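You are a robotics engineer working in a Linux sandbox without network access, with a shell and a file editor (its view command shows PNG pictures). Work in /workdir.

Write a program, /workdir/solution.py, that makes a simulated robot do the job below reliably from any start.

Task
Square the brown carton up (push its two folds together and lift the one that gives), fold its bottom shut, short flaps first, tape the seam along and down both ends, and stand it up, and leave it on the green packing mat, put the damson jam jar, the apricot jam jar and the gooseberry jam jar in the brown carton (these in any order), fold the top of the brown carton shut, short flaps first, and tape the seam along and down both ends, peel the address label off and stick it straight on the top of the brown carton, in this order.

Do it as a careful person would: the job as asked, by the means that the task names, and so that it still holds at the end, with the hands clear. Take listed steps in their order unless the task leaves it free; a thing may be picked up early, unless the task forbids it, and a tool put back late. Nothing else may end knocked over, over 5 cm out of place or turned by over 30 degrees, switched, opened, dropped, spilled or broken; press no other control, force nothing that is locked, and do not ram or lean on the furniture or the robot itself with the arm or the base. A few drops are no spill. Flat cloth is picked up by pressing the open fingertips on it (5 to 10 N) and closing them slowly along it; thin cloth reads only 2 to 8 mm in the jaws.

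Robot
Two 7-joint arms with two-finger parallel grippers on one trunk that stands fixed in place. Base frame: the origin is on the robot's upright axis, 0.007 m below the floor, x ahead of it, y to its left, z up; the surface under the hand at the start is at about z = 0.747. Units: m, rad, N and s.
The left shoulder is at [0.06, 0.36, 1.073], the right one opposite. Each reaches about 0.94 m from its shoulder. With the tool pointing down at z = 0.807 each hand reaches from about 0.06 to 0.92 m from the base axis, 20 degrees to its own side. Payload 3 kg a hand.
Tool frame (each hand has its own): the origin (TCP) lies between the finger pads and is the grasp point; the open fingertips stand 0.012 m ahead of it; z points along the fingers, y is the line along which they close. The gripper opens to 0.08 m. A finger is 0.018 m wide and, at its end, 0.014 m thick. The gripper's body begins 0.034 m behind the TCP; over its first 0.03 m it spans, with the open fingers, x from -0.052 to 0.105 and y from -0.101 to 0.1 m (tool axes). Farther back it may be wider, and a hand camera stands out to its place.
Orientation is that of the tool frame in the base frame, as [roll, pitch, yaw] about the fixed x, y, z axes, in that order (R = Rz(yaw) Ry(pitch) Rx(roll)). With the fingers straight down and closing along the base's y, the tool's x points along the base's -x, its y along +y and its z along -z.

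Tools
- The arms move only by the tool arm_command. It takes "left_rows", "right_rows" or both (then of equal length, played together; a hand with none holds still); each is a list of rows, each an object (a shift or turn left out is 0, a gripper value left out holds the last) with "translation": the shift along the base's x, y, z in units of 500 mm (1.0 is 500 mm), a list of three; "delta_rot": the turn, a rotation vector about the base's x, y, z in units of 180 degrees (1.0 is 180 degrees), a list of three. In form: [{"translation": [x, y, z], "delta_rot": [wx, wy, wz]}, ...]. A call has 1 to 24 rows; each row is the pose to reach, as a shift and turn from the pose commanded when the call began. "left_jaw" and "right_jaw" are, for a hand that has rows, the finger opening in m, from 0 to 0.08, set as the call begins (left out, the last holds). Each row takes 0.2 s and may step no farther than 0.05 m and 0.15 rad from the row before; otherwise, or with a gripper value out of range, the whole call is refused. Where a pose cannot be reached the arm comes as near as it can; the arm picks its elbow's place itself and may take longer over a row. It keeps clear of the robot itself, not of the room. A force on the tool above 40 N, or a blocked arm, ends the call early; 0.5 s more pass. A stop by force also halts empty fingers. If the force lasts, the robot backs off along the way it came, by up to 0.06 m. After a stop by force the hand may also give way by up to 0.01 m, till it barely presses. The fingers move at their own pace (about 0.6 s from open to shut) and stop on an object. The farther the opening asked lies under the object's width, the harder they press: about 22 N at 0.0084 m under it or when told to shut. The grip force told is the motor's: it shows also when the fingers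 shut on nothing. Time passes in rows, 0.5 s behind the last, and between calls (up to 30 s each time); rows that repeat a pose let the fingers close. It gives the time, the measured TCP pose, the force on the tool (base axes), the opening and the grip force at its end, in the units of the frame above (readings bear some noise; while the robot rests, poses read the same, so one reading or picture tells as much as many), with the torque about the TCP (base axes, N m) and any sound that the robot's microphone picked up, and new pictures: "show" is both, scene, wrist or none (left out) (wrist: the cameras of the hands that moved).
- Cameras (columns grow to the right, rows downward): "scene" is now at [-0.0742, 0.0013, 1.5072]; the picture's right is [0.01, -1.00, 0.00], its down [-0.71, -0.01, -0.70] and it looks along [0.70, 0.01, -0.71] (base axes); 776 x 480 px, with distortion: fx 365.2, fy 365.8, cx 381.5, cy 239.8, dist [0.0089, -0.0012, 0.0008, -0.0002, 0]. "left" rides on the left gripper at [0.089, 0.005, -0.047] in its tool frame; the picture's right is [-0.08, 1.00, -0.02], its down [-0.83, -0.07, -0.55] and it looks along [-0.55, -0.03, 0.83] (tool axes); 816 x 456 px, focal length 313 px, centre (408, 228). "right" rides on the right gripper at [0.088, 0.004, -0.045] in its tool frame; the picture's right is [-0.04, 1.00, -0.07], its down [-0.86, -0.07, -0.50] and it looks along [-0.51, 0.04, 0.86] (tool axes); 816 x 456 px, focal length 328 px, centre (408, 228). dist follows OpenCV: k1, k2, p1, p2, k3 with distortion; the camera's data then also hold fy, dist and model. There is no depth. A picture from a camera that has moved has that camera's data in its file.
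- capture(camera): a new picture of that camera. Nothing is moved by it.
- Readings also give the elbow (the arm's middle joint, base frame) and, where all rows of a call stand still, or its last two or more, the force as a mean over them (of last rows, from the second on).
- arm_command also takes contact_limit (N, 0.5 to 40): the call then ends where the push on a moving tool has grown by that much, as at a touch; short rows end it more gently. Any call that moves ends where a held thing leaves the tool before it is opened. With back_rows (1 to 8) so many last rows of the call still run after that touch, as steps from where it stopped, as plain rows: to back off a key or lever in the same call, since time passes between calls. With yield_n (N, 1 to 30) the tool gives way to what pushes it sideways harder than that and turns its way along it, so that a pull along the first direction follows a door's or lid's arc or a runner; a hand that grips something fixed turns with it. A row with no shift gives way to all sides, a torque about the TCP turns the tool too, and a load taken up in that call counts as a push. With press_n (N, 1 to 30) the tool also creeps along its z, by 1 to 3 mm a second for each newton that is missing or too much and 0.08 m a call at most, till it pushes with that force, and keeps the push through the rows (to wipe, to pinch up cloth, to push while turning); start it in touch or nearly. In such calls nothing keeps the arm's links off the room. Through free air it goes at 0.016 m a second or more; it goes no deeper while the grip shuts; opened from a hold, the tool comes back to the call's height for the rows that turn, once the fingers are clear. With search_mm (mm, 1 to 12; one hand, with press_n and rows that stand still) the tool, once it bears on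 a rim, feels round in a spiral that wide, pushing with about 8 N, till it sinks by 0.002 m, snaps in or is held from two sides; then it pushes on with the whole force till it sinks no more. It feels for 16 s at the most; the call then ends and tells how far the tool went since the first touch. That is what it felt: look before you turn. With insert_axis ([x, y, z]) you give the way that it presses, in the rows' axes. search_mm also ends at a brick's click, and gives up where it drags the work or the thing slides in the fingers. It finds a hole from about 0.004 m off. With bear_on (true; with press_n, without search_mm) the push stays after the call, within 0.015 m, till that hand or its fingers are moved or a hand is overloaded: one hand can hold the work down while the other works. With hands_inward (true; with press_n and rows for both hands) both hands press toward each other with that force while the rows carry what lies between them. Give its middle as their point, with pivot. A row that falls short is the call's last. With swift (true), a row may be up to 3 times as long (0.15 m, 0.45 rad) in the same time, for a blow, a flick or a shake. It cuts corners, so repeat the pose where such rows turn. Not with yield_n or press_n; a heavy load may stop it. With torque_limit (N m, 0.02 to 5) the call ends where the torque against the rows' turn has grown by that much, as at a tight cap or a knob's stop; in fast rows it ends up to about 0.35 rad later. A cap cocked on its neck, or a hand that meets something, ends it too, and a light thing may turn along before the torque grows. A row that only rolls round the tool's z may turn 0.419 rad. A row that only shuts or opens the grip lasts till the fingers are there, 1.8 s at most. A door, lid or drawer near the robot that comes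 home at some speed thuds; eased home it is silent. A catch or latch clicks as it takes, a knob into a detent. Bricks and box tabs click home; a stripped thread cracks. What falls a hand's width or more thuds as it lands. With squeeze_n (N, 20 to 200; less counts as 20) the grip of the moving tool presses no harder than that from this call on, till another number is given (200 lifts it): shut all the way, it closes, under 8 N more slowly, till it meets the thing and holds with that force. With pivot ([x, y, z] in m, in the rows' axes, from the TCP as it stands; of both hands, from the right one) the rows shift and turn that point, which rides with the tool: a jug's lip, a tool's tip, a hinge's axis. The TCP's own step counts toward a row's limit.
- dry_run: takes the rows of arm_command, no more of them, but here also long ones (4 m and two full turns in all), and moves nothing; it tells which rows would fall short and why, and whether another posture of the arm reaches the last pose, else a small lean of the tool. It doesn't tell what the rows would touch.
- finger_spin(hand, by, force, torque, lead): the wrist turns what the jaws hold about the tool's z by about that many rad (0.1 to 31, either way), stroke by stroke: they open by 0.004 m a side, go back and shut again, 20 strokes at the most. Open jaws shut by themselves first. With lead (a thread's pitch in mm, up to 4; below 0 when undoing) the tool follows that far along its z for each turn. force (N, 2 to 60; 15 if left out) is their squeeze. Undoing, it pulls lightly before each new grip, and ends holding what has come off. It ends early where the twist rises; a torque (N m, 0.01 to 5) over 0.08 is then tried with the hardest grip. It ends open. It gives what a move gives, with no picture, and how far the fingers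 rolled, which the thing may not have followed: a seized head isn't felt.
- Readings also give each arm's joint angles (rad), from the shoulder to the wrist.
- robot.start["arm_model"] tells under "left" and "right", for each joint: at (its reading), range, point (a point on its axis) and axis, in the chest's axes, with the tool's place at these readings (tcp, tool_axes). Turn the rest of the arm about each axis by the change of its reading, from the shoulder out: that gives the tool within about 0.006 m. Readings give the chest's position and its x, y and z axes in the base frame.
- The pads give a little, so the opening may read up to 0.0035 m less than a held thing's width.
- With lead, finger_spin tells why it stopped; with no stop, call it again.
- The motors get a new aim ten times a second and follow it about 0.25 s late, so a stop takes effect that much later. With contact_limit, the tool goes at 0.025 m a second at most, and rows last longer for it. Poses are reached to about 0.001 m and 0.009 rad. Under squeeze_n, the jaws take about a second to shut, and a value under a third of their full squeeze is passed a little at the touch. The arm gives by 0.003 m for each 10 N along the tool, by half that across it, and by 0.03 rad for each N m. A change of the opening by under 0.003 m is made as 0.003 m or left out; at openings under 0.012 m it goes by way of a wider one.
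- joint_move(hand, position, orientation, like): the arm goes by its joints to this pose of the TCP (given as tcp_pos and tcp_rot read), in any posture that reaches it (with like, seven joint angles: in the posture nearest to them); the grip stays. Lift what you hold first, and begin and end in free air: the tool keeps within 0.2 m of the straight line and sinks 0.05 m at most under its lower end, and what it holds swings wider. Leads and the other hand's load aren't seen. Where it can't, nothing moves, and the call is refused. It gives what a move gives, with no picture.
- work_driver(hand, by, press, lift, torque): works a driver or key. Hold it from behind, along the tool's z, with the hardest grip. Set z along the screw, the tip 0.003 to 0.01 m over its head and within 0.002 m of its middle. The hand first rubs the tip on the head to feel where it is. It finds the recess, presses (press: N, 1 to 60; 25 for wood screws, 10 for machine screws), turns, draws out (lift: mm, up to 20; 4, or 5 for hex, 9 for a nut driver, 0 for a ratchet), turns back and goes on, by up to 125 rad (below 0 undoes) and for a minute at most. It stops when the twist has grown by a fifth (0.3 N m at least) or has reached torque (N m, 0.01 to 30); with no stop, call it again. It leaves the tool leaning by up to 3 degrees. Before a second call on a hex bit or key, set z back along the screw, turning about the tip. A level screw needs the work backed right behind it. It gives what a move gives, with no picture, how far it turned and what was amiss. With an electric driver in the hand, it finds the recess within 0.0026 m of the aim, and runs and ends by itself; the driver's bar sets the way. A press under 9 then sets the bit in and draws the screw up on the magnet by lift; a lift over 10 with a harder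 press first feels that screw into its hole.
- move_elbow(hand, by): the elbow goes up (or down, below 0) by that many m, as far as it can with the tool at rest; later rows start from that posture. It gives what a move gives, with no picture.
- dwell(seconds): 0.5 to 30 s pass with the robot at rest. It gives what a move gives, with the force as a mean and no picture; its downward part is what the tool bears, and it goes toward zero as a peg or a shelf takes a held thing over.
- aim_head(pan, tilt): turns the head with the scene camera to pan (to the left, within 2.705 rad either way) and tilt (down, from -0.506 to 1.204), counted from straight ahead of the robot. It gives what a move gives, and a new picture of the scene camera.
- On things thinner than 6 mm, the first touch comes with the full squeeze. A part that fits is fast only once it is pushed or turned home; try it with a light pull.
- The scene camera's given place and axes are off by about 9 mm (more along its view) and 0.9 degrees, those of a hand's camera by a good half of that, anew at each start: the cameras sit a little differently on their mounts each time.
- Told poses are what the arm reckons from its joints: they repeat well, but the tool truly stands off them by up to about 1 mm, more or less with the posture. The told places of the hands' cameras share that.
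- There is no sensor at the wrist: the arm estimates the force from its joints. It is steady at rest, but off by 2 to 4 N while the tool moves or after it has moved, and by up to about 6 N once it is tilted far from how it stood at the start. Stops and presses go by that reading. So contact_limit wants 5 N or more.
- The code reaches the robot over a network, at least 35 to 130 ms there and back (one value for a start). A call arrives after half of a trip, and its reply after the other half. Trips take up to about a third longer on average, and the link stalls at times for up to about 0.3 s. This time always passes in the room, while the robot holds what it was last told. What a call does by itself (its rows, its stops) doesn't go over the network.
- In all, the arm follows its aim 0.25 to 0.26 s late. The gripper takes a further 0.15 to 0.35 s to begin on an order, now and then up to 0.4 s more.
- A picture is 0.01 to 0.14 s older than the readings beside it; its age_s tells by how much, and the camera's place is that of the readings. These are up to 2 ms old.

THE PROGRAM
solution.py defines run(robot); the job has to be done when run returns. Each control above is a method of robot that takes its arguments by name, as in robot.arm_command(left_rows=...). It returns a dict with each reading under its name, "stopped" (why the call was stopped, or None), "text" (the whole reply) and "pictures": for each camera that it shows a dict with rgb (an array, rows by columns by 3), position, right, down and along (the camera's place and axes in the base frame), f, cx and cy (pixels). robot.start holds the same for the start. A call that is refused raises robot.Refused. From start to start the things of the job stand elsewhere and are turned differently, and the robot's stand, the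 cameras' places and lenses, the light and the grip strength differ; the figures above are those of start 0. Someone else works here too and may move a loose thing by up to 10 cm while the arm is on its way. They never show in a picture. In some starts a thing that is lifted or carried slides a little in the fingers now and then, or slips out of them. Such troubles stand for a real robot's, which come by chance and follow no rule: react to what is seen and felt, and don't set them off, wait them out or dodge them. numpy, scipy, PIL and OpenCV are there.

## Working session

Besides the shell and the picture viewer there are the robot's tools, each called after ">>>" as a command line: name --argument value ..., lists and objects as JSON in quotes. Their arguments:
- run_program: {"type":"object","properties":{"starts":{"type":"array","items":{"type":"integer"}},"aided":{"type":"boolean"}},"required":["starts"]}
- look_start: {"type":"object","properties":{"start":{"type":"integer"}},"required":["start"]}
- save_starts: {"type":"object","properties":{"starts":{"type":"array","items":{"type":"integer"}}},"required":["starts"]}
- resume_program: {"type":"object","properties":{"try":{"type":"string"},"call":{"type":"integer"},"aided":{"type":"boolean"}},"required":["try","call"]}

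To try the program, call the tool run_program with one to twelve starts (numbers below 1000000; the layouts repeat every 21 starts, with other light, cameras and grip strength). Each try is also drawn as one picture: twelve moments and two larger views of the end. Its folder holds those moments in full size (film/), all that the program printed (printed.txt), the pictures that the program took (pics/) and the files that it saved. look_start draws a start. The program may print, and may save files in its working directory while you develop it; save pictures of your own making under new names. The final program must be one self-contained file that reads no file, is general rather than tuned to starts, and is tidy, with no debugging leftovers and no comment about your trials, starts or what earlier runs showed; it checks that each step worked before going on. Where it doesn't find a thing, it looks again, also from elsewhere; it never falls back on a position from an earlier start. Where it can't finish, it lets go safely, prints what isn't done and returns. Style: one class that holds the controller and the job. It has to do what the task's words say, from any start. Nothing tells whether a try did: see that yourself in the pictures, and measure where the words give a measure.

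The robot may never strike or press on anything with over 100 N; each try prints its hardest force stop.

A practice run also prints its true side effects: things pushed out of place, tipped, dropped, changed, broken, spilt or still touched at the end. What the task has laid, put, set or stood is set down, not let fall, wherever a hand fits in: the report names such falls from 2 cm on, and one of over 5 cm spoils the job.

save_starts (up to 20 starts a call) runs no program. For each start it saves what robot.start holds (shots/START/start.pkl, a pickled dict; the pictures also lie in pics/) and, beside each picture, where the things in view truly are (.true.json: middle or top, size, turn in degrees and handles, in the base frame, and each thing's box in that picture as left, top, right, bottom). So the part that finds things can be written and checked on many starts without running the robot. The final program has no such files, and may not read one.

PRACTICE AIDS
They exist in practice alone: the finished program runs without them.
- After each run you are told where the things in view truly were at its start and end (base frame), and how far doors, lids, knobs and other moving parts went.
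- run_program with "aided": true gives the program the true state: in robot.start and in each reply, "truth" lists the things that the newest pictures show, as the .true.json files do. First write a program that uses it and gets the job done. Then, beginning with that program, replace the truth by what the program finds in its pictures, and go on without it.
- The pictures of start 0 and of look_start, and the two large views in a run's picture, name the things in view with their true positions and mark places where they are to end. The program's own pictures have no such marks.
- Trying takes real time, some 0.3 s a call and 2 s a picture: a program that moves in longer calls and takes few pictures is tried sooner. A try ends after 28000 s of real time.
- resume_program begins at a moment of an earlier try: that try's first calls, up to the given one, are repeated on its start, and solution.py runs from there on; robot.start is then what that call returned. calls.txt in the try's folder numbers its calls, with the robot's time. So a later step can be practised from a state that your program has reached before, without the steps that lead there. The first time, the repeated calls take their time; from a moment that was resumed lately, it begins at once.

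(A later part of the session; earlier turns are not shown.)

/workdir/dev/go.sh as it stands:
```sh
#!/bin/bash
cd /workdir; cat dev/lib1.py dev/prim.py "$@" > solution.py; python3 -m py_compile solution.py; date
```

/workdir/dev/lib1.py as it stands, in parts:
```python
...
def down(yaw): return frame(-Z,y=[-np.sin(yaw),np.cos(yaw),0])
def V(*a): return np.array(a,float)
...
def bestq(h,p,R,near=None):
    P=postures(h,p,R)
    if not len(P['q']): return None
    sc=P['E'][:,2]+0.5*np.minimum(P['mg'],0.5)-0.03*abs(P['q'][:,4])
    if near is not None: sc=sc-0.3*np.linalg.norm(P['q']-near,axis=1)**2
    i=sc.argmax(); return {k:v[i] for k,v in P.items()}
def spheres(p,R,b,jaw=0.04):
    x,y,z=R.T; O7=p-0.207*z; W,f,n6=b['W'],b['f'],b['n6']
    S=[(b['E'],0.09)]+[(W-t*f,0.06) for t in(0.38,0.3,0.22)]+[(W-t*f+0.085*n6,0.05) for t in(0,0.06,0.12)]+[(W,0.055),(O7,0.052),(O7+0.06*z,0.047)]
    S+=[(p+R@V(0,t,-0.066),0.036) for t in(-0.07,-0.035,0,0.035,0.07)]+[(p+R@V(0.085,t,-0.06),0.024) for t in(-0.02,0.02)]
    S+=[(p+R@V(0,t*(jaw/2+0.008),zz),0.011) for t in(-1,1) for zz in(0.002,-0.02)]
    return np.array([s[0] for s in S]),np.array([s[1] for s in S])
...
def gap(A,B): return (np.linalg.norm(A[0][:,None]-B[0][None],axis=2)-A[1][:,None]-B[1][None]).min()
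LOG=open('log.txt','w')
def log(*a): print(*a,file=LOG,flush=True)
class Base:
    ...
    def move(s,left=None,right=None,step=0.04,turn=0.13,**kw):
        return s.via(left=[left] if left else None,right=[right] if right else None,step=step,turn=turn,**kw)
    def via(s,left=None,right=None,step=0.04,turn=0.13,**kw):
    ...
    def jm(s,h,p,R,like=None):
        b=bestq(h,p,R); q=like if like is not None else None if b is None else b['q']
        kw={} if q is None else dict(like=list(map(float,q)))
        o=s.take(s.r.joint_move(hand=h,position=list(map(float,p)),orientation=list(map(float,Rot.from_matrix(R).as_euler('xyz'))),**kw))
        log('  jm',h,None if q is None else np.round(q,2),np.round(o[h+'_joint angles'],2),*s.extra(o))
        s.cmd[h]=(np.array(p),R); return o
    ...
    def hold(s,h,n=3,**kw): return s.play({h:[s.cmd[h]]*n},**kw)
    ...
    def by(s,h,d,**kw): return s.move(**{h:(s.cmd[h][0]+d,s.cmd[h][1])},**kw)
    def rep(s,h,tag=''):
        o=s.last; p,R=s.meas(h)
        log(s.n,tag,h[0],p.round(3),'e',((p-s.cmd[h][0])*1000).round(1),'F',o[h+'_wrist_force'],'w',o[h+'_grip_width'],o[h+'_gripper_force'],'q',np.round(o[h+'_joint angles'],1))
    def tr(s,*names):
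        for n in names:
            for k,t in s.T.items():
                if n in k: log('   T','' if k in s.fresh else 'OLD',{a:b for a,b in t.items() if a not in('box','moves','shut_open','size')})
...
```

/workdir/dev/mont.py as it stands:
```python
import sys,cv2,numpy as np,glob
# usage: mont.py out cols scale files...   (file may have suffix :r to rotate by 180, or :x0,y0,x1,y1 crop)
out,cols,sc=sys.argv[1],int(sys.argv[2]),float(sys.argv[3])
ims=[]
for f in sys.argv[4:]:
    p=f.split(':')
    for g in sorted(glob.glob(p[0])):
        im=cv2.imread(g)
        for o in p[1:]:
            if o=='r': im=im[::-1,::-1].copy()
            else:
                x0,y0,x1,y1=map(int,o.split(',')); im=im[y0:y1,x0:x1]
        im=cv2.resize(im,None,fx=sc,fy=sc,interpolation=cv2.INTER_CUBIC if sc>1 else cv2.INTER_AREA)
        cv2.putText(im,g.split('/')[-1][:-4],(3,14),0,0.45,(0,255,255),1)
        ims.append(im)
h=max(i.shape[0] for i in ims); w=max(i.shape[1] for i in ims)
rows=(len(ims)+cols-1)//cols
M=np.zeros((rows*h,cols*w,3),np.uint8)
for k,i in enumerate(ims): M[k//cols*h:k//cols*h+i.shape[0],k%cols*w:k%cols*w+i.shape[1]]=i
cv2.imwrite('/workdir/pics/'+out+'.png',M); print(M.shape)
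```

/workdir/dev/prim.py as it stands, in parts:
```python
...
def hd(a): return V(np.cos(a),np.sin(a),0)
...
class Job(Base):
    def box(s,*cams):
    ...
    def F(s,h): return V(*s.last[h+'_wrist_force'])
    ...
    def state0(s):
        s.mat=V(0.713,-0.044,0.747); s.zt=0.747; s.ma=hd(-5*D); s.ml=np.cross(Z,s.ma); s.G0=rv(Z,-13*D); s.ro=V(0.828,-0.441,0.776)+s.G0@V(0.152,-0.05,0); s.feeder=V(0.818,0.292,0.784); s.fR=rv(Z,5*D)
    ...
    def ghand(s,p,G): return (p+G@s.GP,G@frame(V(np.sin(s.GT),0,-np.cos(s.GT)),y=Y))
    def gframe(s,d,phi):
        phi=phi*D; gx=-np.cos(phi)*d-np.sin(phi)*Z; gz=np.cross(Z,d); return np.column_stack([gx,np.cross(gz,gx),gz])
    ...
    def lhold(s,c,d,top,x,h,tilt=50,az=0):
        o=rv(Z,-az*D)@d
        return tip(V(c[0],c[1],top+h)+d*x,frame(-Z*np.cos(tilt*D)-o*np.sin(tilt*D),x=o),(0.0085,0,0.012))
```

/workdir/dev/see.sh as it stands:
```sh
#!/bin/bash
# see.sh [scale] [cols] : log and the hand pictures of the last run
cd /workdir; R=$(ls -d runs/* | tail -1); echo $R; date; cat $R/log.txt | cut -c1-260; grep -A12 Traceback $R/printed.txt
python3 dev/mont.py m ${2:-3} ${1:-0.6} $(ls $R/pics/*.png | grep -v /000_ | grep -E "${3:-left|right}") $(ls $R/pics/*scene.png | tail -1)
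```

```bash
cd /workdir && dev/see.sh | grep -v "  jm"
```

```text
runs/025_start0
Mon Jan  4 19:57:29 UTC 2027
4 pinch r [ 0.721 -0.064  0.97 ] e [ 0.4 -0.3  0.3] F [-0.1, -0.5, -0.9] w 0.0034 22.0 q [ 0.4  0.6  0.   1.4 -0.   1.1 -1.1]
11 fold l [0.712 0.035 0.974] e [1.3 2.4 0.6] F [0.3, 5.6, 2.7] w 0.0394 0.0 q [ 0.1  0.6  0.4  1.5  0.1  0.9 -1.2]
11 fold r [ 0.712 -0.115  0.974] e [ 0.8 -2.5  1.4] F [0.4, -4.9, 1.2] w 0.0403 0.1 q [-0.1  0.5  0.4  1.7  0.1  0.9 -1.4]
13  A bb=12.1 bt=0.5 bw=92.8 fb=12.7 ft=0.7 lb=96.2 lt=0 lw=87.2 rb=95.8 rw=87.2
   box [ 0.711  -0.04    0.8659] l [1. 0. 0.] a [ 0. -0. -1.] res 0.001
14 fold l [0.712 0.005 0.952] e [ 0.7 -0.5  5.1] F [1.3, -1.1, 8.8] w 0.0394 0.1 q [ 0.1  0.7  0.4  1.5  0.1  0.8 -1.2]
14 fold r [ 0.711 -0.085  0.952] e [0.4 0.7 5.4] F [3.8, 0.4, 8.7] w 0.0403 0.1 q [-0.   0.6  0.4  1.6  0.1  0.8 -1.3]
15  A bb=55.1 bt=0.5 bw=92.8 fb=55.7 ft=0.7 lb=96.2 lt=0 lw=87.2 rb=95.8 rw=87.2
   box [ 0.711  -0.04    0.8659] l [1. 0. 0.] a [ 0. -0. -1.] res 0.001
16 fold l [ 0.711 -0.002  0.931] e [ 0.1 -1.5  5.3] F [-1.4, -0.9, 9.4] w 0.0391 0.0 q [ 0.1  0.7  0.4  1.5  0.1  0.8 -1.2]
16 fold r [ 0.711 -0.077  0.932] e [0.3 2.1 5.8] F [0.5, 4.0, 8.3] w 0.0403 0.0 q [-0.   0.6  0.4  1.6  0.1  0.8 -1.3]
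17  A bb=87.7 bt=0.8 bw=92.8 fb=88.8 ft=0.4 lb=96.2 lw=87.2 rb=95.8 rt=-0 rw=87.2
   box [ 0.711  -0.0404  0.8659] l [ 1. -0. -0.] a [-0.  0. -1.] res 0.002
18 fold l [ 0.711 -0.003  0.93 ] e [ 0.2 -1.5 10.3] F [-1.8, -1.2, 16.6] w 0.0391 0.0 q [ 0.1  0.7  0.4  1.5  0.1  0.8 -1.2]
18 fold r [ 0.712 -0.077  0.929] e [0.5 2.1 9.9] F [-2.4, 2.7, 16.1] w 0.0403 0.1 q [-0.   0.6  0.4  1.6  0.1  0.8 -1.3]
20  A bb=90.5 bt=0.7 bw=92.8 fb=90.5 ft=0.5 lb=96.2 lt=0 lw=87.2 rb=95.8 rw=87.2
   box [ 0.711  -0.0406  0.8659] l [ 1. -0.  0.] a [ 0. -0. -1.] res 0.002
21 held l [ 0.711 -0.003  0.93 ] e [ 0.3 -1.5 10.3] F [-1.7, -1.5, 16.6] w 0.0391 0.1 q [ 0.1  0.7  0.4  1.5  0.1  0.8 -1.2]
21 held r [ 0.712 -0.077  0.929] e [0.6 2.1 9.9] F [-2.0, 2.6, 16.2] w 0.0403 0.1 q [-0.   0.6  0.4  1.6  0.1  0.8 -1.3]
22  A bb=90.5 bt=0.7 bw=92.8 fb=90.5 ft=0.5 lb=96.2 lt=0 lw=87.2 rb=95.8 rw=87.2
   box [ 0.711  -0.0406  0.8659] l [ 1. -0.  0.] a [ 0. -0. -1.] res 0.002
23 fold l [ 0.711 -0.003  0.93 ] e [ 0.3 -2.4 16.5] F [-3.1, -2.6, 27.6] w 0.0391 0.1 q [ 0.1  0.7  0.4  1.5  0.1  0.8 -1.2]
23 fold r [ 0.712 -0.077  0.929] e [ 0.6  3.  16.1] F [-4.2, 3.5, 25.6] w 0.0403 0.1 q [-0.   0.6  0.4  1.6  0.1  0.8 -1.3]
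24  A bb=90.5 bt=0.7 bw=92.8 fb=90.5 ft=0.4 lb=96.2 lt=0 lw=87.2 rb=95.8 rw=87.2
   box [ 0.711  -0.0406  0.8659] l [ 1. -0.  0.] a [ 0. -0. -1.] res 0.002
25 fold l [0.711 0.015 1.008] e [0.2 0.1 0.4] F [-1.2, 0.7, 1.1] w 0.0394 0.0 q [ 0.1  0.6  0.4  1.5  0.1  0.9 -1.2]
25 fold r [ 0.711 -0.094  1.008] e [0.2 0.3 0.3] F [-0.6, -1.5, -2.3] w 0.0403 0.1 q [-0.1  0.5  0.5  1.6  0.1  0.9 -1.3]
27  A bb=53.2 bt=0.5 bw=92.8 fb=53.2 ft=0.9 lb=96.2 lw=87.2 rb=95.8 rt=-0 rw=87.2
   box [ 0.711  -0.04    0.8659] l [ 1.  0. -0.] a [-0.  0. -1.] res 0.001
31  r [ 0.791 -0.45   0.777] e [ 0.1 -0.6  0.8] F [0.2, -1.1, 0.7] w 0.0505 0.0 q [-0.1  0.9 -0.1  1.6  0.   0.3  0.1]
32 gun r [ 0.791 -0.45   0.777] e [ 0.  -0.9  0.6] F [-0.2, -1.6, 0.9] w 0.022 21.6 q [-0.1  0.9 -0.1  1.6  0.   0.3  0.1]
34  A bb=53.2 bt=0.5 bw=92.8 lb=96.2 lt=0 lw=87.2
   box [ 0.7112 -0.0402  0.866 ] l [ 1.  0. -0.] a [-0.  0. -1.] res 0.001
(576, 1470, 3)
```

View /workdir/pics/m.png

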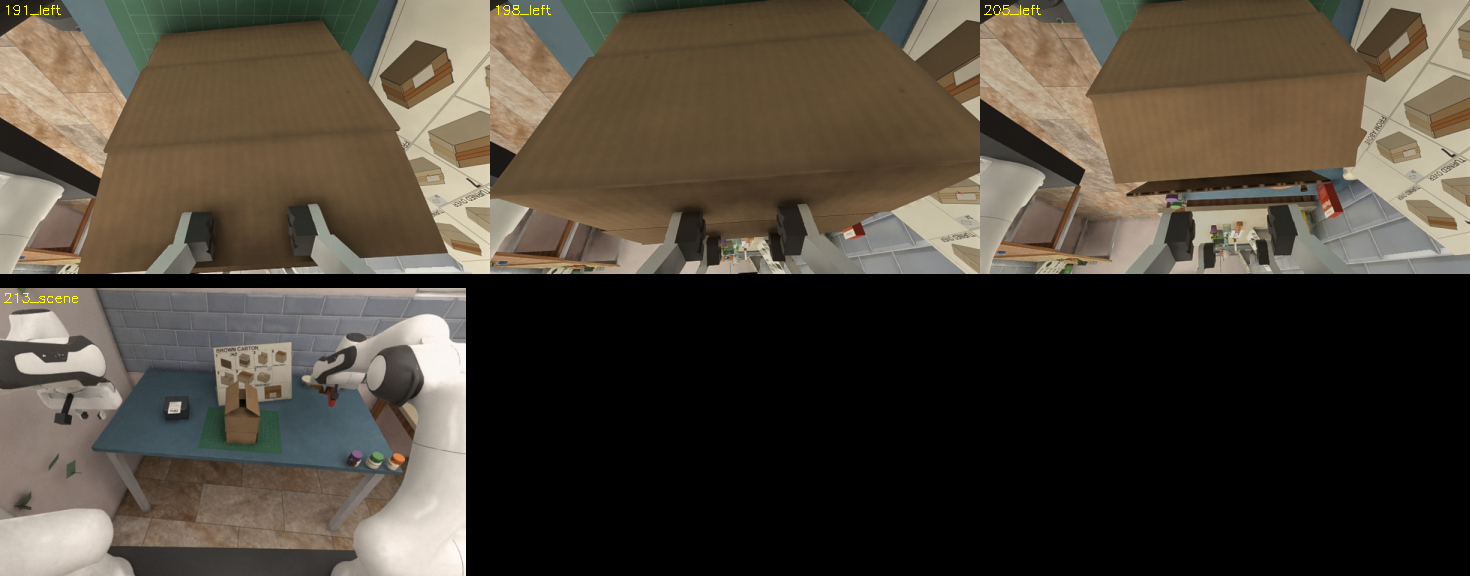

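```bash
cd /workdir && cat > dev/off.py <<'EOF'
src=open('/workdir/dev/lib1.py').read().replace("open('log.txt','w')","open('/dev/null','w')")+open('/workdir/dev/prim.py').read()
exec(src)
s=Job.__new__(Job); s.state0()
def seq(h,poses):
    near=None;out=[]
    for p,R in poses:
        b=bestq(h,p,R,near)
        if b is None: out.append(None); continue
        near=b['q']; b['S']=spheres(p,R,b); out.append(b)
    return out
def brief(o): return ' '.join('----' if b is None else '%.2f/%.1f'%(b['mg'],b['q'][3]) for b in o)
EOF
cat > /tmp/k.py <<'EOF'
exec(open('/workdir/dev/off.py').read())
for top in (0.85,0.916):
 for cx,cy in ((0.64,-0.04),(0.68,-0.2),(0.745,-0.2),(0.68,0.04),(0.745,0.04)):
  for a in (0,20,35,50):
    c=V(cx,cy,0); d=hd((180-a)*D)
    L=seq('left',[s.lhold(c,d,top,0.075,0,50,0)])
    P=[s.ghand(V(c[0],c[1],top+h)+d*x,s.gframe(d,ph)) for x,h,ph in[(-0.116,-0.05,88),(-0.11,0.01,80),(0,0.012,70),(0.11,0.01,45),(0.116,-0.05,30)]]
    R=seq('right',P)
    print(top,cx,cy,a,'L',brief(L),L[0]['q'].round(1),'R',brief(R),[round(gap(L[0]['S'],r['S']),3) for r in R[:3] if r])
EOF
python3 /tmp/k.py
```

```text
0.85 0.64 -0.04 0 L 0.43/2.2 [ 1.8  1.  -1.   2.2 -0.  -0.1  1.2] R 0.87/1.3 1.10/1.5 0.93/2.1 0.34/2.7 0.23/2.8 [np.float64(0.152), np.float64(0.153), np.float64(0.054)]
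0.85 0.64 -0.04 20 L 0.29/2.0 [ 1.   0.5 -0.4  2.  -2.6  0.2 -3.3] R 1.10/1.6 1.13/1.8 0.82/2.2 0.09/2.6 ---- [np.float64(0.152), np.float64(0.144), np.float64(0.023)]
0.85 0.64 -0.04 35 L 0.33/2.1 [ 1.6  0.8 -1.   2.1  2.5  0.4 -1.9] R 0.87/1.8 0.84/1.9 0.39/2.2 ---- 0.04/2.4 [np.float64(0.152), np.float64(0.121), np.float64(-0.012)]
0.85 0.64 -0.04 50 L 0.51/2.1 [ 0.7  0.5 -0.2  2.1  2.3  0.4 -2.5] R 0.49/2.0 0.42/2.0 0.00/2.1 0.00/2.0 0.01/2.2 [np.float64(0.152), np.float64(0.13), np.float64(-0.002)]
0.85 0.68 -0.2 0 L 0.50/1.6 [ 1.4  1.  -0.8  1.6 -0.5  0.3  1.6] R 0.76/1.1 0.99/1.4 0.99/2.0 0.32/2.7 0.24/2.8 [np.float64(0.145), np.float64(0.153), np.float64(0.054)]
0.85 0.68 -0.2 20 L 0.41/1.8 [ 1.4  1.  -0.7  1.8  0.  -0.2  0.8] R 1.02/1.5 1.17/1.7 0.82/2.2 0.25/2.8 0.20/2.8 [np.float64(0.152), np.float64(0.153), np.float64(0.054)]
0.85 0.68 -0.2 35 L 0.55/1.4 [ 1.2  0.9 -0.4  1.4  2.3 -0.  -1.8] R 1.15/1.7 1.17/1.9 0.77/2.3 0.05/2.6 ---- [np.float64(0.152), np.float64(0.124), np.float64(-0.011)]
0.85 0.68 -0.2 50 L 0.71/1.5 [ 0.9  0.8 -0.2  1.5  2.1  0.1 -2.1] R 0.86/1.9 0.82/2.0 0.35/2.2 ---- 0.07/2.5 [np.float64(0.152), np.float64(0.119), np.float64(-0.008)]
0.85 0.745 -0.2 0 L 0.50/1.3 [ 1.2  1.  -0.5  1.3 -0.7  0.4  1.6] R ---- 0.68/0.9 1.23/1.8 0.52/2.5 0.43/2.6 [np.float64(0.153), np.float64(0.054)]
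0.85 0.745 -0.2 20 L 0.50/1.5 [ 1.2  1.  -0.6  1.5 -0.6 -0.1  1.2] R 0.78/1.1 1.00/1.4 1.04/2.0 0.47/2.6 0.37/2.7 [np.float64(0.152), np.float64(0.153), np.float64(0.054)]
0.85 0.745 -0.2 35 L 0.50/1.4 [ 0.3  1.   0.4  1.4 -1.9  0.2  1.6] R 0.95/1.4 1.12/1.6 0.91/2.0 0.15/2.4 0.00/2.5 [np.float64(0.152), np.float64(0.153), np.float64(0.054)]
0.85 0.745 -0.2 50 L 0.52/1.4 [ 0.5  1.   0.3  1.4  1.5 -0.1 -1.7] R 0.94/1.7 0.90/1.8 0.45/2.0 ---- 0.00/2.3 [np.float64(0.152), np.float64(0.127), np.float64(-0.01)]
0.85 0.68 0.04 0 L 0.50/1.9 [ 1.5  0.8 -1.   1.9 -2.2 -0.1 -3.1] R 0.53/0.8 0.80/1.2 1.17/1.9 0.59/2.5 0.51/2.5 [np.float64(0.152), np.float64(0.138), np.float64(0.011)]
0.85 0.68 0.04 20 L 0.40/2.2 [-0.8  1.1  1.2  2.2 -2.5  0.8  1.7] R 0.85/1.4 0.98/1.5 0.85/1.9 0.00/2.3 ---- [np.float64(0.152), np.float64(0.153), np.float64(0.054)]
0.85 0.68 0.04 35 L 0.39/2.1 [ 1.3  0.6 -0.8  2.1  2.5  0.5 -2.2] R 0.89/1.6 0.83/1.6 0.33/1.9 0.00/2.1 0.04/2.1 [np.float64(0.152), np.float64(0.12), np.float64(-0.003)]
0.85 0.68 0.04 50 L 0.73/2.1 [ 0.5  0.5 -0.1  2.1  2.1  0.4 -2.4] R 0.42/1.7 0.35/1.7 0.00/1.8 0.01/1.6 0.00/1.9 [np.float64(0.152), np.float64(0.127), np.float64(-0.001)]
0.85 0.745 0.04 0 L 0.31/2.1 [ 1.4  0.9 -0.9  2.1 -0.  -0.3  1. ] R ---- ---- 1.13/1.6 0.76/2.3 0.60/2.4 [np.float64(0.054)]
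0.85 0.745 0.04 20 L 0.44/1.9 [ 1.4  1.  -1.   1.9  2.4  0.3 -1.6] R 0.59/0.9 0.80/1.2 0.95/1.7 0.14/2.1 ---- [np.float64(0.152), np.float64(0.126), np.float64(-0.004)]
0.85 0.745 0.04 35 L 0.50/1.9 [ 0.8  0.6 -0.4  1.9  2.4  0.3 -2.3] R 0.85/1.2 1.01/1.4 0.51/1.6 ---- 0.00/1.9 [np.float64(0.152), np.float64(0.121), np.float64(0.003)]
0.85 0.745 0.04 50 L 0.92/1.9 [ 0.4  0.6 -0.   1.9  1.9  0.4 -2.3] R 0.61/1.4 0.57/1.4 0.02/1.5 0.00/1.4 0.00/1.7 [np.float64(0.152), np.float64(0.121), np.float64(0.003)]
0.916 0.64 -0.04 0 L 0.52/2.3 [ 1.9  0.8 -1.1  2.3 -0.  -0.1  1.1] R 0.93/1.3 1.05/1.5 0.95/2.1 0.31/2.7 0.18/2.9 [np.float64(0.152), np.float64(0.153), np.float64(0.054)]
0.916 0.64 -0.04 20 L 0.51/2.0 [ 1.8  0.8 -1.   2.   2.4  0.1 -1.5] R 1.08/1.7 1.15/1.8 0.87/2.2 0.21/2.5 ---- [np.float64(0.152), np.float64(0.138), np.float64(0.002)]
0.916 0.64 -0.04 35 L 0.50/2.1 [ 1.7  0.6 -1.   2.1  2.4  0.3 -1.9] R 0.99/1.8 0.99/1.9 0.52/2.1 0.01/2.3 0.05/2.4 [np.float64(0.152), np.float64(0.122), np.float64(-0.012)]
0.916 0.64 -0.04 50 L 0.70/2.1 [ 0.8  0.3 -0.2  2.1  2.2  0.3 -2.3] R 0.60/2.0 0.57/2.0 0.01/2.0 0.01/2.0 0.04/1.9 [np.float64(0.152), np.float64(0.122), np.float64(0.005)]
0.916 0.68 -0.2 0 L 0.50/1.6 [ 1.4  0.8 -0.7  1.6 -0.6  0.4  1.6] R 0.83/1.1 1.03/1.3 1.02/2.0 0.33/2.7 0.19/2.8 [np.float64(0.129), np.float64(0.153), np.float64(0.054)]
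0.916 0.68 -0.2 20 L 0.50/1.8 [ 1.4  0.8 -0.8  1.8 -0.5 -0.1  1.2] R 1.03/1.5 1.13/1.7 0.84/2.2 0.29/2.7 0.16/2.9 [np.float64(0.152), np.float64(0.153), np.float64(0.054)]
0.916 0.68 -0.2 35 L 0.51/1.6 [ 1.2  0.8 -0.4  1.6  1.8 -0.1 -1.4] R 1.08/1.8 1.09/1.9 0.80/2.2 0.06/2.5 ---- [np.float64(0.136), np.float64(0.145), np.float64(0.009)]
0.916 0.68 -0.2 50 L 0.62/1.6 [ 0.8  0.7 -0.   1.6  1.8  0.  -1.8] R 0.94/1.9 0.95/2.0 0.49/2.2 0.01/2.4 0.10/2.5 [np.float64(0.152), np.float64(0.123), np.float64(-0.012)]
0.916 0.745 -0.2 0 L 0.53/1.4 [ 1.1  0.9 -0.4  1.4 -0.8  0.5  1.6] R ---- 0.70/0.8 1.26/1.8 0.53/2.5 0.38/2.7 [np.float64(0.132), np.float64(0.054)]
0.916 0.745 -0.2 20 L 0.55/1.6 [ 1.2  0.9 -0.6  1.6 -0.  -0.   0.7] R 0.85/1.1 0.98/1.4 1.06/2.0 0.46/2.6 0.34/2.7 [np.float64(0.152), np.float64(0.153), np.float64(0.054)]
0.916 0.745 -0.2 35 L 0.51/1.5 [ 0.7  0.8 -0.1  1.5 -1.2 -0.1  1.3] R 0.98/1.5 1.08/1.6 1.01/2.0 0.24/2.4 ---- [np.float64(0.152), np.float64(0.153), np.float64(0.054)]
0.916 0.745 -0.2 50 L 0.50/1.6 [ 0.5  0.8  0.4  1.6  0.9 -0.1 -1.2] R 1.08/1.7 1.06/1.7 0.58/2.0 0.05/2.2 0.00/2.3 [np.float64(0.152), np.float64(0.153), np.float64(0.031)]
0.916 0.68 0.04 0 L 0.36/2.3 [ 1.7  0.8 -1.1  2.3  0.  -0.2  0.9] R 0.60/0.9 0.83/1.2 1.19/1.8 0.58/2.5 0.46/2.6 [np.float64(0.152), np.float64(0.153), np.float64(0.054)]
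0.916 0.68 0.04 20 L 0.50/2.1 [ 1.7  0.8 -1.1  2.1  2.4  0.3 -1.6] R 0.95/1.4 1.05/1.5 0.93/1.9 0.07/2.2 ---- [np.float64(0.152), np.float64(0.13), np.float64(-0.004)]
0.916 0.68 0.04 35 L 0.51/2.1 [ 1.1  0.4 -0.6  2.1  2.4  0.3 -2.2] R 0.99/1.6 0.99/1.6 0.48/1.8 0.00/2.0 0.07/2.0 [np.float64(0.152), np.float64(0.121), np.float64(0.001)]
0.916 0.68 0.04 50 L 0.90/2.1 [ 0.5  0.3 -0.   2.1  1.9  0.4 -2.2] R 0.55/1.7 0.54/1.7 0.01/1.7 0.00/1.6 0.13/1.5 [np.float64(0.152), np.float64(0.121), np.float64(0.001)]
0.916 0.745 0.04 0 L 0.40/2.1 [ 1.4  0.8 -1.   2.1 -0.  -0.2  0.9] R ---- ---- 1.22/1.6 0.76/2.3 0.61/2.4 [np.float64(0.054)]
0.916 0.745 0.04 20 L 0.51/1.9 [ 1.2  0.7 -0.7  1.9  2.4  0.1 -1.9] R 0.65/0.9 0.80/1.2 1.01/1.7 0.21/2.1 ---- [np.float64(0.152), np.float64(0.123), np.float64(-0.012)]
0.916 0.745 0.04 35 L 0.69/1.9 [ 0.7  0.5 -0.2  1.9  2.2  0.2 -2.2] R 0.90/1.3 0.86/1.3 0.69/1.6 0.01/1.8 0.00/1.9 [np.float64(0.152), np.float64(0.12), np.float64(-0.003)]
0.916 0.745 0.04 50 L 0.87/1.9 [ 0.2  0.5  0.2  1.9  1.7  0.3 -2.1] R 0.77/1.4 0.79/1.4 0.22/1.5 0.10/1.4 0.13/1.3 [np.float64(0.152), np.float64(0.119), np.float64(-0.007)]
```

```bash
cd /workdir && cat > dev/e7.py <<'EOF'
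def run(robot):
    s=Job(robot); s.state0(); zt=s.zt
    c=V(0.711,-0.04,0.866); top=0.916; d=-X
    s.jm('left',V(0.73,-0.04,1.02),down(0)); s.move(left=(V(0.73,-0.04,top+0.012+0.015),down(0)),left_jaw=0.025,step=0.015); s.rep('left')
    s.by('left',-0.051*X,step=0.008); s.by('left',0.1*Z); c,B=s.box('left','scene')
    s.jm('left',*s.lhold(c,d,top,0.075,0.07),like=[1.8,0.8,-1.1,2.2,0,-0.1,1.1])
    s.move(left=s.lhold(c,d,top,0.075,-0.008),step=0.01); s.rep('left','hold'); s.box()
    def g(x,h,ph): return s.ghand(V(c[0],c[1],top+h)+d*x,s.gframe(d,ph))
    s.via(right=[s.ghand(V(0.85,-0.28,1.0),s.gframe(d,30)),g(-0.135,0.05,85)],step=0.03,turn=0.1); s.rep('right'); s.box(); s.tr('gun')
    s.move(right=g(-0.135,-0.05,85),step=0.015); s.hold('right'); s.rep('right'); log(s.last['right_moment']); s.box(); s.tr('gun')
    for x in (-0.125,-0.115,-0.105,-0.095):
        s.move(right=g(x,-0.05,85),step=0.004); s.rep('right'); log(s.last['right_moment'])
    s.box(); s.tr('gun','tape')
EOF
dev/go.sh dev/e7.py; tail -1 runs/025_start0/calls.txt
```

```text
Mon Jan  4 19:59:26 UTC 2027
177 318.8 s capture
```

>>> resume_program --try "025_start0" --call 177 --aided true

```text
start 0: the program ran to its end; ended at 349 s after 20 calls; force stops 1, the hardest at 48 N; side effects: jam carton back bottom is still touched; jam gun is still touched; jam carton front bottom is still touched; picture: runs/026_start0/film.png
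truly, at the start (base frame, m): brown carton middle [0.743, -0.018, 0.749], turned -99.0 degrees; green packing mat top [0.713, -0.044, 0.747], turned -95.0 degrees; damson jam jar middle [0.518, -0.104, 0.779], turned 65.0 degrees; brown carton inside top [0.701, -0.011, 0.82], turned -99.0 degrees; apricot jam jar middle [0.553, -0.331, 0.779], turned 151.0 degrees; gooseberry jam jar middle [0.771, -0.297, 0.779], turned -94.0 degrees; address label middle [0.778, 0.288, 0.822], turned -85.0 degrees; brown carton right bottom flap middle [0.636, -0.173, 0.751], turned to -0.0 degrees (shut 90.0, open 0.0); brown carton back bottom flap middle [0.637, -0.142, 0.757], turned to 0.0 degrees (shut 90.0, open 0.0); brown carton right wall middle [0.715, -0.186, 0.751], turned to 2.0 degrees (shut 90.0, open 0.0); brown carton back wall middle [0.72, -0.156, 0.757], turned to 178.0 degrees (shut 90.0, open 0.0); brown carton left bottom flap middle [0.669, 0.025, 0.755], turned to 0.0 degrees (shut 90.0, open 0.0); label feeder middle [0.818, 0.292, 0.784], turned -85.0 degrees; brown carton front bottom flap middle [0.66, -0.004, 0.749], turned to 0.0 degrees (shut 90.0, open 0.0); brown carton left wall middle [0.748, 0.012, 0.755], turned to 2.0 degrees (shut 90.0, open 0.0); brown carton back top flap middle [0.803, -0.17, 0.757], turned to 0.0 degrees (shut 90.0, open 0.0)
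truly, at the end (base frame, m): brown carton middle [0.652, 0.045, 0.866], turned 175.0 degrees; green packing mat top [0.713, -0.044, 0.747], turned -95.0 degrees; damson jam jar middle [0.503, -0.508, 0.779], turned 31.0 degrees; brown carton inside top [0.645, -0.027, 0.908], turned 175.0 degrees; apricot jam jar middle [0.488, -0.667, 0.779], turned 151.0 degrees; gooseberry jam jar middle [0.495, -0.588, 0.779], turned -125.0 degrees; address label middle [0.778, 0.288, 0.822], turned -85.0 degrees; brown carton right bottom flap middle [0.576, -0.022, 0.907], turned to 95.8 degrees (shut 90.0, open 0.0); brown carton back bottom flap middle [0.635, -0.066, 0.93], turned to 64.0 degrees (shut 90.0, open 0.0); red tape gun middle [0.795, -0.039, 1.022], turned 14.0 degrees; brown carton front bottom flap middle [0.649, 0.016, 0.935], turned to 53.7 degrees (shut 90.0, open 0.0); brown carton right wall middle [0.54, -0.017, 0.866], turned to 87.2 degrees (shut 90.0, open 0.0); brown carton back wall middle [0.632, -0.098, 0.866], turned to 92.8 degrees (shut 90.0, open 0.0); brown carton left bottom flap middle [0.708, -0.031, 0.906], turned to 96.2 degrees (shut 90.0, open 0.0); brown carton left top flap middle [0.743, -0.036, 0.786], turned to 0.0 degrees (shut 90.0, open 0.0); leaflet middle [1.016, -0.114, 0.88], turned -80.0 degrees
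truly, parts that move: brown carton right bottom flap turns from 90 (shut) to 0 (open) degrees: -0 at the start, -0 to 95.9 on the way, 95.8 at the end; brown carton back bottom flap turns from 90 (shut) to 0 (open) degrees: 0 at the start, 0 to 90.5 on the way, 64 at the end; brown carton right wall turns from 90 (shut) to 0 (open) degrees: 2 at the start, 2 to 88.1 on the way, 87.2 at the end; brown carton back wall turns from 90 (shut) to 0 (open) degrees: 178 at the start, 91.9 to 178 on the way, 92.8 at the end; brown carton left bottom flap turns from 90 (shut) to 0 (open) degrees: 0 at the start, 0 to 96.3 on the way, 96.2 at the end; brown carton front bottom flap turns from 90 (shut) to 0 (open) degrees: 0 at the start, 0 to 90.5 on the way, 53.7 at the end; brown carton left wall turns from 90 (shut) to 0 (open) degrees: 2 at the start, 2 to 88.1 on the way, 87.2 at the end; brown carton back top flap turns from 90 (shut) to 0 (open) degrees: 0 at the start, 0 to 1.2 on the way, 1.1 at the end
```

```bash
cd /workdir && dev/see.sh 0.7 3 scene
```

```text
runs/026_start0
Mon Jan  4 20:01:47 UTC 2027
  jm left [ 0.56  0.91 -0.04  0.8   0.03  1.42  0.53] [ 0.53  0.91  0.02  0.81 -0.02  1.42  0.55]
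2  l [ 0.73  -0.04   0.946] e [ 0.1 -0.3  2.7] F [1.4, -0.2, 5.9] w 0.0245 0.1 q [ 0.6  0.9 -0.   1.   0.   1.2  0.5]
6  A bb=53.2 bw=92.8 fb=53.2 lb=96.2 lt=0 lw=87.2 rb=95.8 rw=87.2
   box [ 0.6609 -0.04    0.8659] l [1. 0. 0.] a [ 0.  0. -1.] res 0.001
  jm left [ 1.8  0.8 -1.1  2.2  0.  -0.1  1.1] [ 1.88  0.71 -1.24  2.21 -0.06  0.05  1.01]
  ! 8 stopped in row 8 (left hand): the force on the tool passed its limit at 48 N (the readings are from after the stop); the commanded pose is now the measured one
8 hold l [ 0.584 -0.041  0.951] e [0. 0. 0.] F [1.4, 0.2, 6.5] w 0.0248 0.7 q [ 1.8  0.8 -1.2  2.2 -0.   0.   1. ]
9  A bb=64.2 bw=92.8 fb=53.7 lb=96.2 lw=87.2 rb=95.8 rt=-0 rw=87.2
   box [ 0.6414 -0.0264  0.8659] l [ 1.   -0.09 -0.  ] a [-0.  0. -1.] res 0.001
11  r [ 0.813 -0.04   1.154] e [-0.3  0.2 -0.6] F [-1.4, 1.5, -4.2] w 0.022 22.0 q [-0.   0.8  0.4  1.   1.   1.2  1.4]
12  A bb=64 bw=92.8 fb=53.7 lb=96.2 lw=87.2 rb=95.8 rt=-0 rw=87.2
   box [ 0.6421 -0.0265  0.8659] l [ 1.   -0.09 -0.  ] a [-0.  0. -1.] res 0.001
   T  {'name': 'red tape gun', 'centre': [0.833, -0.037, 1.121], 'yaw': 17.0, 'tilt': 92, 'foot_top_z': [0.962, 1.28], 'handles': [[0.808, -0.04, 1.213]]}
14  r [ 0.813 -0.04   1.055] e [-0.3  0.4  0.3] F [-0.1, 0.2, -3.1] w 0.022 22.1 q [-0.   0.9  0.4  1.1  1.1  1.1  1.2]
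[-0.18, 0.19, -0.18]
15  A bb=64.1 bw=92.8 fb=53.7 lb=96.2 lw=87.2 rb=95.8 rt=-0 rw=87.2
   box [ 0.6421 -0.0265  0.8659] l [ 1.   -0.09 -0.  ] a [-0.  0. -1.] res 0.001
   T  {'name': 'red tape gun', 'centre': [0.834, -0.038, 1.021], 'yaw': 17.0, 'tilt': 92, 'foot_top_z': [0.862, 1.18], 'handles': [[0.808, -0.04, 1.113]]}
16  r [ 0.804 -0.04   1.055] e [ 0.3 -0.2  0.3] F [-2.0, 0.2, -3.8] w 0.022 21.7 q [-0.1  0.9  0.4  1.2  1.1  1.1  1.2]
[-0.05, 0.2, -0.37]
17  r [ 0.794 -0.04   1.054] e [ 0.2 -0.1 -0.1] F [-1.3, 0.2, -4.1] w 0.022 21.7 q [-0.1  0.8  0.4  1.3  1.1  1.1  1.1]
[-0.04, 0.14, -0.24]
18  r [ 0.783 -0.04   1.054] e [-0.2 -0.2  0.2] F [-1.4, -0.3, -2.8] w 0.022 21.8 q [-0.1  0.8  0.5  1.3  1.1  1.1  1.1]
[-0.22, 0.21, -0.3]
19  r [ 0.774 -0.041  1.055] e [ 0.4 -0.9  0.8] F [1.2, -0.8, -4.0] w 0.022 21.8 q [-0.1  0.7  0.5  1.4  1.1  1.   1.1]
[-0.12, -0.47, -0.43]
20  A bb=64 bw=92.8 fb=53.7 lb=96.2 lw=87.2 rb=95.8 rt=-0 rw=87.2
   box [ 0.6419 -0.0265  0.8659] l [ 1.   -0.09  0.  ] a [ 0.  0. -1.] res 0.002
   T  {'name': 'red tape gun', 'centre': [0.795, -0.039, 1.022], 'yaw': 14.0, 'tilt': 91, 'foot_top_z': [0.862, 1.182], 'handles': [[0.768, -0.041, 1.113]]}
   T  {'name': 'red tape gun', 'centre': [0.795, -0.039, 1.022], 'yaw': 14.0, 'tilt': 91, 'foot_top_z': [0.862, 1.182], 'handles': [[0.768, -0.041, 1.113]]}
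(1008, 1629, 3)
```

View /workdir/pics/m.png

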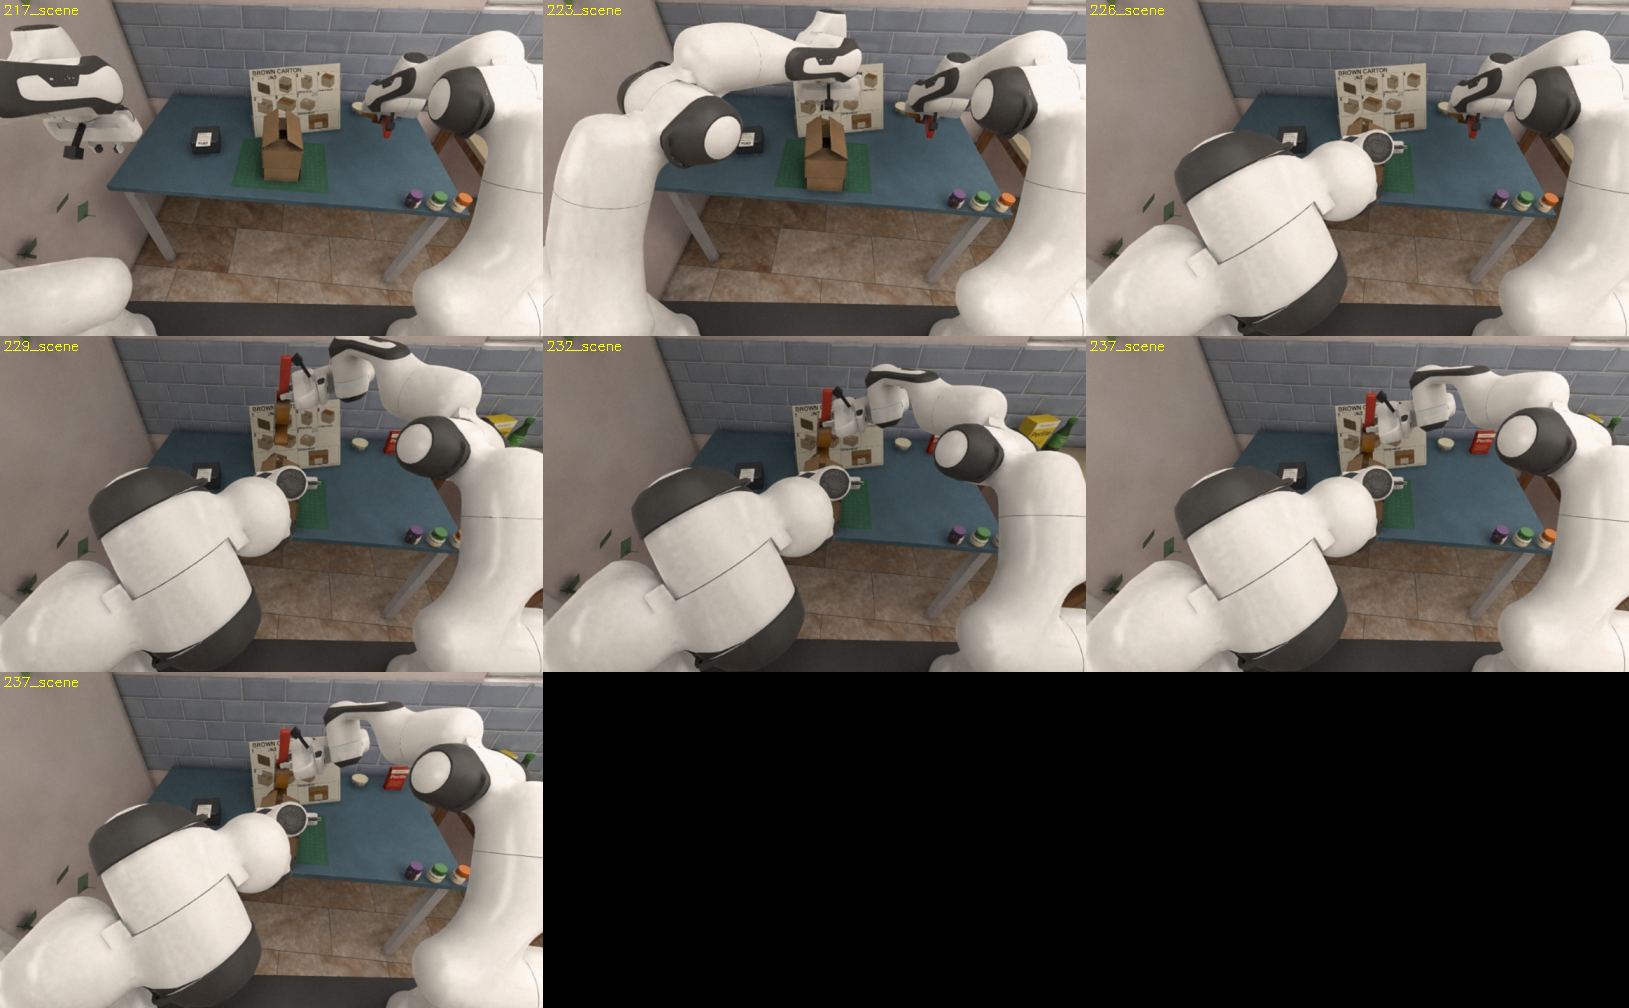

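```bash
cd /workdir && cat > dev/e7.py <<'EOF'
def run(robot):
    s=Job(robot); s.state0(); zt=s.zt
    c=V(0.661,-0.04,0.866); top=0.916; d=-X
    H=lambda h: s.lhold(c+0.008*Y,d,top,0.058,h,38,50)
    s.jm('left',*H(0.07)); s.move(left=H(0.04),left_jaw=0.055)
    for h in (0.01,0.003,-0.001,-0.004,-0.007):
        s.move(left=H(h),step=0.006); s.rep('left','hold')
        if s.F('left')[2]>20: break
    s.box('left','scene')
    def g(x,h,ph): return s.ghand(V(c[0],c[1],top+h)+d*x,s.gframe(d,ph))
    s.via(right=[s.ghand(V(0.85,-0.28,1.0),s.gframe(d,30)),g(-0.135,0.05,85)],step=0.03,turn=0.1)
    s.move(right=g(-0.135,-0.05,85),step=0.015); s.hold('right'); s.rep('right'); log(s.last['right_moment']); s.box(); s.tr('gun')
    for x in (-0.125,-0.115,-0.105,-0.095):
        s.move(right=g(x,-0.05,85),step=0.004); s.rep('right'); log(s.last['right_moment'])
    s.box(); s.tr('gun','tape')
EOF
dev/go.sh dev/e7.py
```

```text
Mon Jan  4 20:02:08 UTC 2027
```

>>> resume_program --try "026_start0" --call 183 --aided true

```text
start 0: the program ran to its end; ended at 349 s after 15 calls; force stops 0; side effects: jam carton back bottom is still touched; jam carton front bottom is still touched; jam gun is still touched; picture: runs/027_start0/film.png
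truly, at the start (base frame, m): brown carton middle [0.743, -0.018, 0.749], turned -99.0 degrees; green packing mat top [0.713, -0.044, 0.747], turned -95.0 degrees; damson jam jar middle [0.518, -0.104, 0.779], turned 65.0 degrees; brown carton inside top [0.701, -0.011, 0.82], turned -99.0 degrees; apricot jam jar middle [0.553, -0.331, 0.779], turned 151.0 degrees; gooseberry jam jar middle [0.771, -0.297, 0.779], turned -94.0 degrees; address label middle [0.778, 0.288, 0.822], turned -85.0 degrees; brown carton right bottom flap middle [0.636, -0.173, 0.751], turned to -0.0 degrees (shut 90.0, open 0.0); brown carton back bottom flap middle [0.637, -0.142, 0.757], turned to 0.0 degrees (shut 90.0, open 0.0); brown carton right wall middle [0.715, -0.186, 0.751], turned to 2.0 degrees (shut 90.0, open 0.0); brown carton back wall middle [0.72, -0.156, 0.757], turned to 178.0 degrees (shut 90.0, open 0.0); brown carton left bottom flap middle [0.669, 0.025, 0.755], turned to 0.0 degrees (shut 90.0, open 0.0); label feeder middle [0.818, 0.292, 0.784], turned -85.0 degrees; brown carton front bottom flap middle [0.66, -0.004, 0.749], turned to 0.0 degrees (shut 90.0, open 0.0); brown carton left wall middle [0.748, 0.012, 0.755], turned to 2.0 degrees (shut 90.0, open 0.0); brown carton back top flap middle [0.803, -0.17, 0.757], turned to 0.0 degrees (shut 90.0, open 0.0)
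truly, at the end (base frame, m): brown carton middle [0.643, 0.03, 0.866], turned -171.0 degrees; damson jam jar middle [0.503, -0.508, 0.779], turned 31.0 degrees; apricot jam jar middle [0.488, -0.667, 0.779], turned 151.0 degrees; gooseberry jam jar middle [0.495, -0.588, 0.779], turned -125.0 degrees; address label middle [0.778, 0.288, 0.822], turned -85.0 degrees; brown carton right bottom flap middle [0.586, -0.054, 0.906], turned to 95.8 degrees (shut 90.0, open 0.0); brown carton front bottom flap middle [0.648, -0.002, 0.93], turned to 63.8 degrees (shut 90.0, open 0.0); red tape gun middle [0.797, -0.038, 1.022], turned 10.0 degrees; brown carton back bottom flap middle [0.655, -0.08, 0.927], turned to 69.0 degrees (shut 90.0, open 0.0); brown carton right wall middle [0.551, -0.058, 0.866], turned to 87.2 degrees (shut 90.0, open 0.0); brown carton left bottom flap middle [0.717, -0.029, 0.906], turned to 96.2 degrees (shut 90.0, open 0.0); brown carton back wall middle [0.66, -0.113, 0.866], turned to 92.8 degrees (shut 90.0, open 0.0); brown carton right top flap middle [0.551, -0.058, 0.786], turned to -0.0 degrees (shut 90.0, open 0.0); brown carton front top flap middle [0.643, 0.029, 0.782], turned to 0.7 degrees (shut 90.0, open 0.0); leaflet middle [1.016, -0.114, 0.88], turned -80.0 degrees; label feeder middle [0.818, 0.292, 0.784], turned -85.0 degrees
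truly, parts that move: brown carton right bottom flap turns from 90 (shut) to 0 (open) degrees: -0 at the start, -0 to 95.8 on the way, 95.8 at the end; brown carton back bottom flap turns from 90 (shut) to 0 (open) degrees: 0 at the start, 0 to 74.8 on the way, 69 at the end; brown carton right wall turns from 90 (shut) to 0 (open) degrees: 2 at the start, 2 to 87.2 on the way, 87.2 at the end; brown carton back wall turns from 90 (shut) to 0 (open) degrees: 178 at the start, 92.8 to 178 on the way, 92.8 at the end; brown carton left bottom flap turns from 90 (shut) to 0 (open) degrees: 0 at the start, 0 to 96.2 on the way, 96.2 at the end; brown carton front bottom flap turns from 90 (shut) to 0 (open) degrees: 0 at the start, 0 to 74.6 on the way, 63.8 at the end; brown carton left wall turns from 90 (shut) to 0 (open) degrees: 2 at the start, 2 to 87.2 on the way, 87.2 at the end; brown carton back top flap turns from 90 (shut) to 0 (open) degrees: 0 at the start, 0 to 1.2 on the way, 1.1 at the end
```

```bash
cd /workdir && dev/see.sh 0.9 2 left
```

```text
runs/027_start0
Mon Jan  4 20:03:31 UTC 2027
  jm left [-0.02  0.34  0.65  2.17  0.01  0.06 -0.35] [-0.01  0.34  0.64  2.17  0.02  0.06 -0.35]
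3 hold l [ 0.603 -0.033  0.951] e [ 0.  -1.2 10.5] F [-2.0, -0.1, 22.2] w 0.0552 0.1 q [ 0.1  0.4  0.5  2.2 -0.  -0.1 -0.3]
5  A bb=68.7 bw=92.8 fb=63.3 ft=0.4 lb=96.2 lw=87.2 rb=95.8 rt=-0 rw=87.2
   box [ 0.6514 -0.042   0.8659] l [ 0.99  0.16 -0.  ] a [-0. -0. -1.] res 0.002
9  r [ 0.813 -0.04   1.054] e [-0.5  0.1  0.1] F [-0.7, 0.1, -3.3] w 0.022 21.9 q [-0.   0.9  0.4  1.1  1.1  1.1  1.2]
[-0.09, 0.23, -0.28]
10  A bb=68.9 bw=92.8 fb=63.7 ft=0.7 lb=96.2 rb=95.8 rt=-0 rw=87.2
   box [ 0.6514 -0.0415  0.8659] l [ 0.99  0.16 -0.  ] a [-0.  0. -1.] res 0.001
   T  {'name': 'red tape gun', 'centre': [0.834, -0.038, 1.021], 'yaw': 16.0, 'tilt': 91, 'foot_top_z': [0.862, 1.18], 'handles': [[0.808, -0.04, 1.113]]}
11  r [ 0.803 -0.04   1.054] e [-0.4 -0.1 -0.2] F [-1.8, -0.1, -4.6] w 0.022 22.0 q [-0.1  0.9  0.4  1.2  1.1  1.1  1.2]
[-0.05, 0.11, -0.44]
12  r [ 0.793 -0.04   1.054] e [-0.6  0.1 -0.1] F [-0.5, -0.3, -3.6] w 0.022 21.9 q [-0.1  0.8  0.4  1.3  1.1  1.1  1.1]
[-0.09, 0.03, -0.14]
13  r [ 0.784 -0.04   1.055] e [ 0.4 -0.4  0.9] F [1.4, 0.3, -4.2] w 0.022 22.4 q [-0.1  0.8  0.5  1.3  1.1  1.1  1.1]
[0.05, -0.19, -0.14]
  ! 14 heard: rip
14  r [ 0.775 -0.04   1.055] e [ 1.3 -0.3  0.5] F [2.9, 0.5, -4.7] w 0.0226 21.9 q [-0.1  0.7  0.5  1.4  1.1  1.   1.1]
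[0.09, -0.63, -0.31]
15  A bb=69 bw=92.8 fb=63.8 ft=0.7 lb=96.2 rb=95.8 rt=-0 rw=87.2
   box [ 0.6514 -0.0415  0.8659] l [ 0.99  0.16 -0.  ] a [-0.  0. -1.] res 0.001
   T  {'name': 'red tape gun', 'centre': [0.797, -0.038, 1.022], 'yaw': 10.0, 'tilt': 91, 'foot_top_z': [0.86, 1.184], 'handles': [[0.767, -0.041, 1.112]]}
   T  {'name': 'red tape gun', 'centre': [0.797, -0.038, 1.022], 'yaw': 10.0, 'tilt': 91, 'foot_top_z': [0.86, 1.184], 'handles': [[0.767, -0.041, 1.112]]}
(432, 1468, 3)
```

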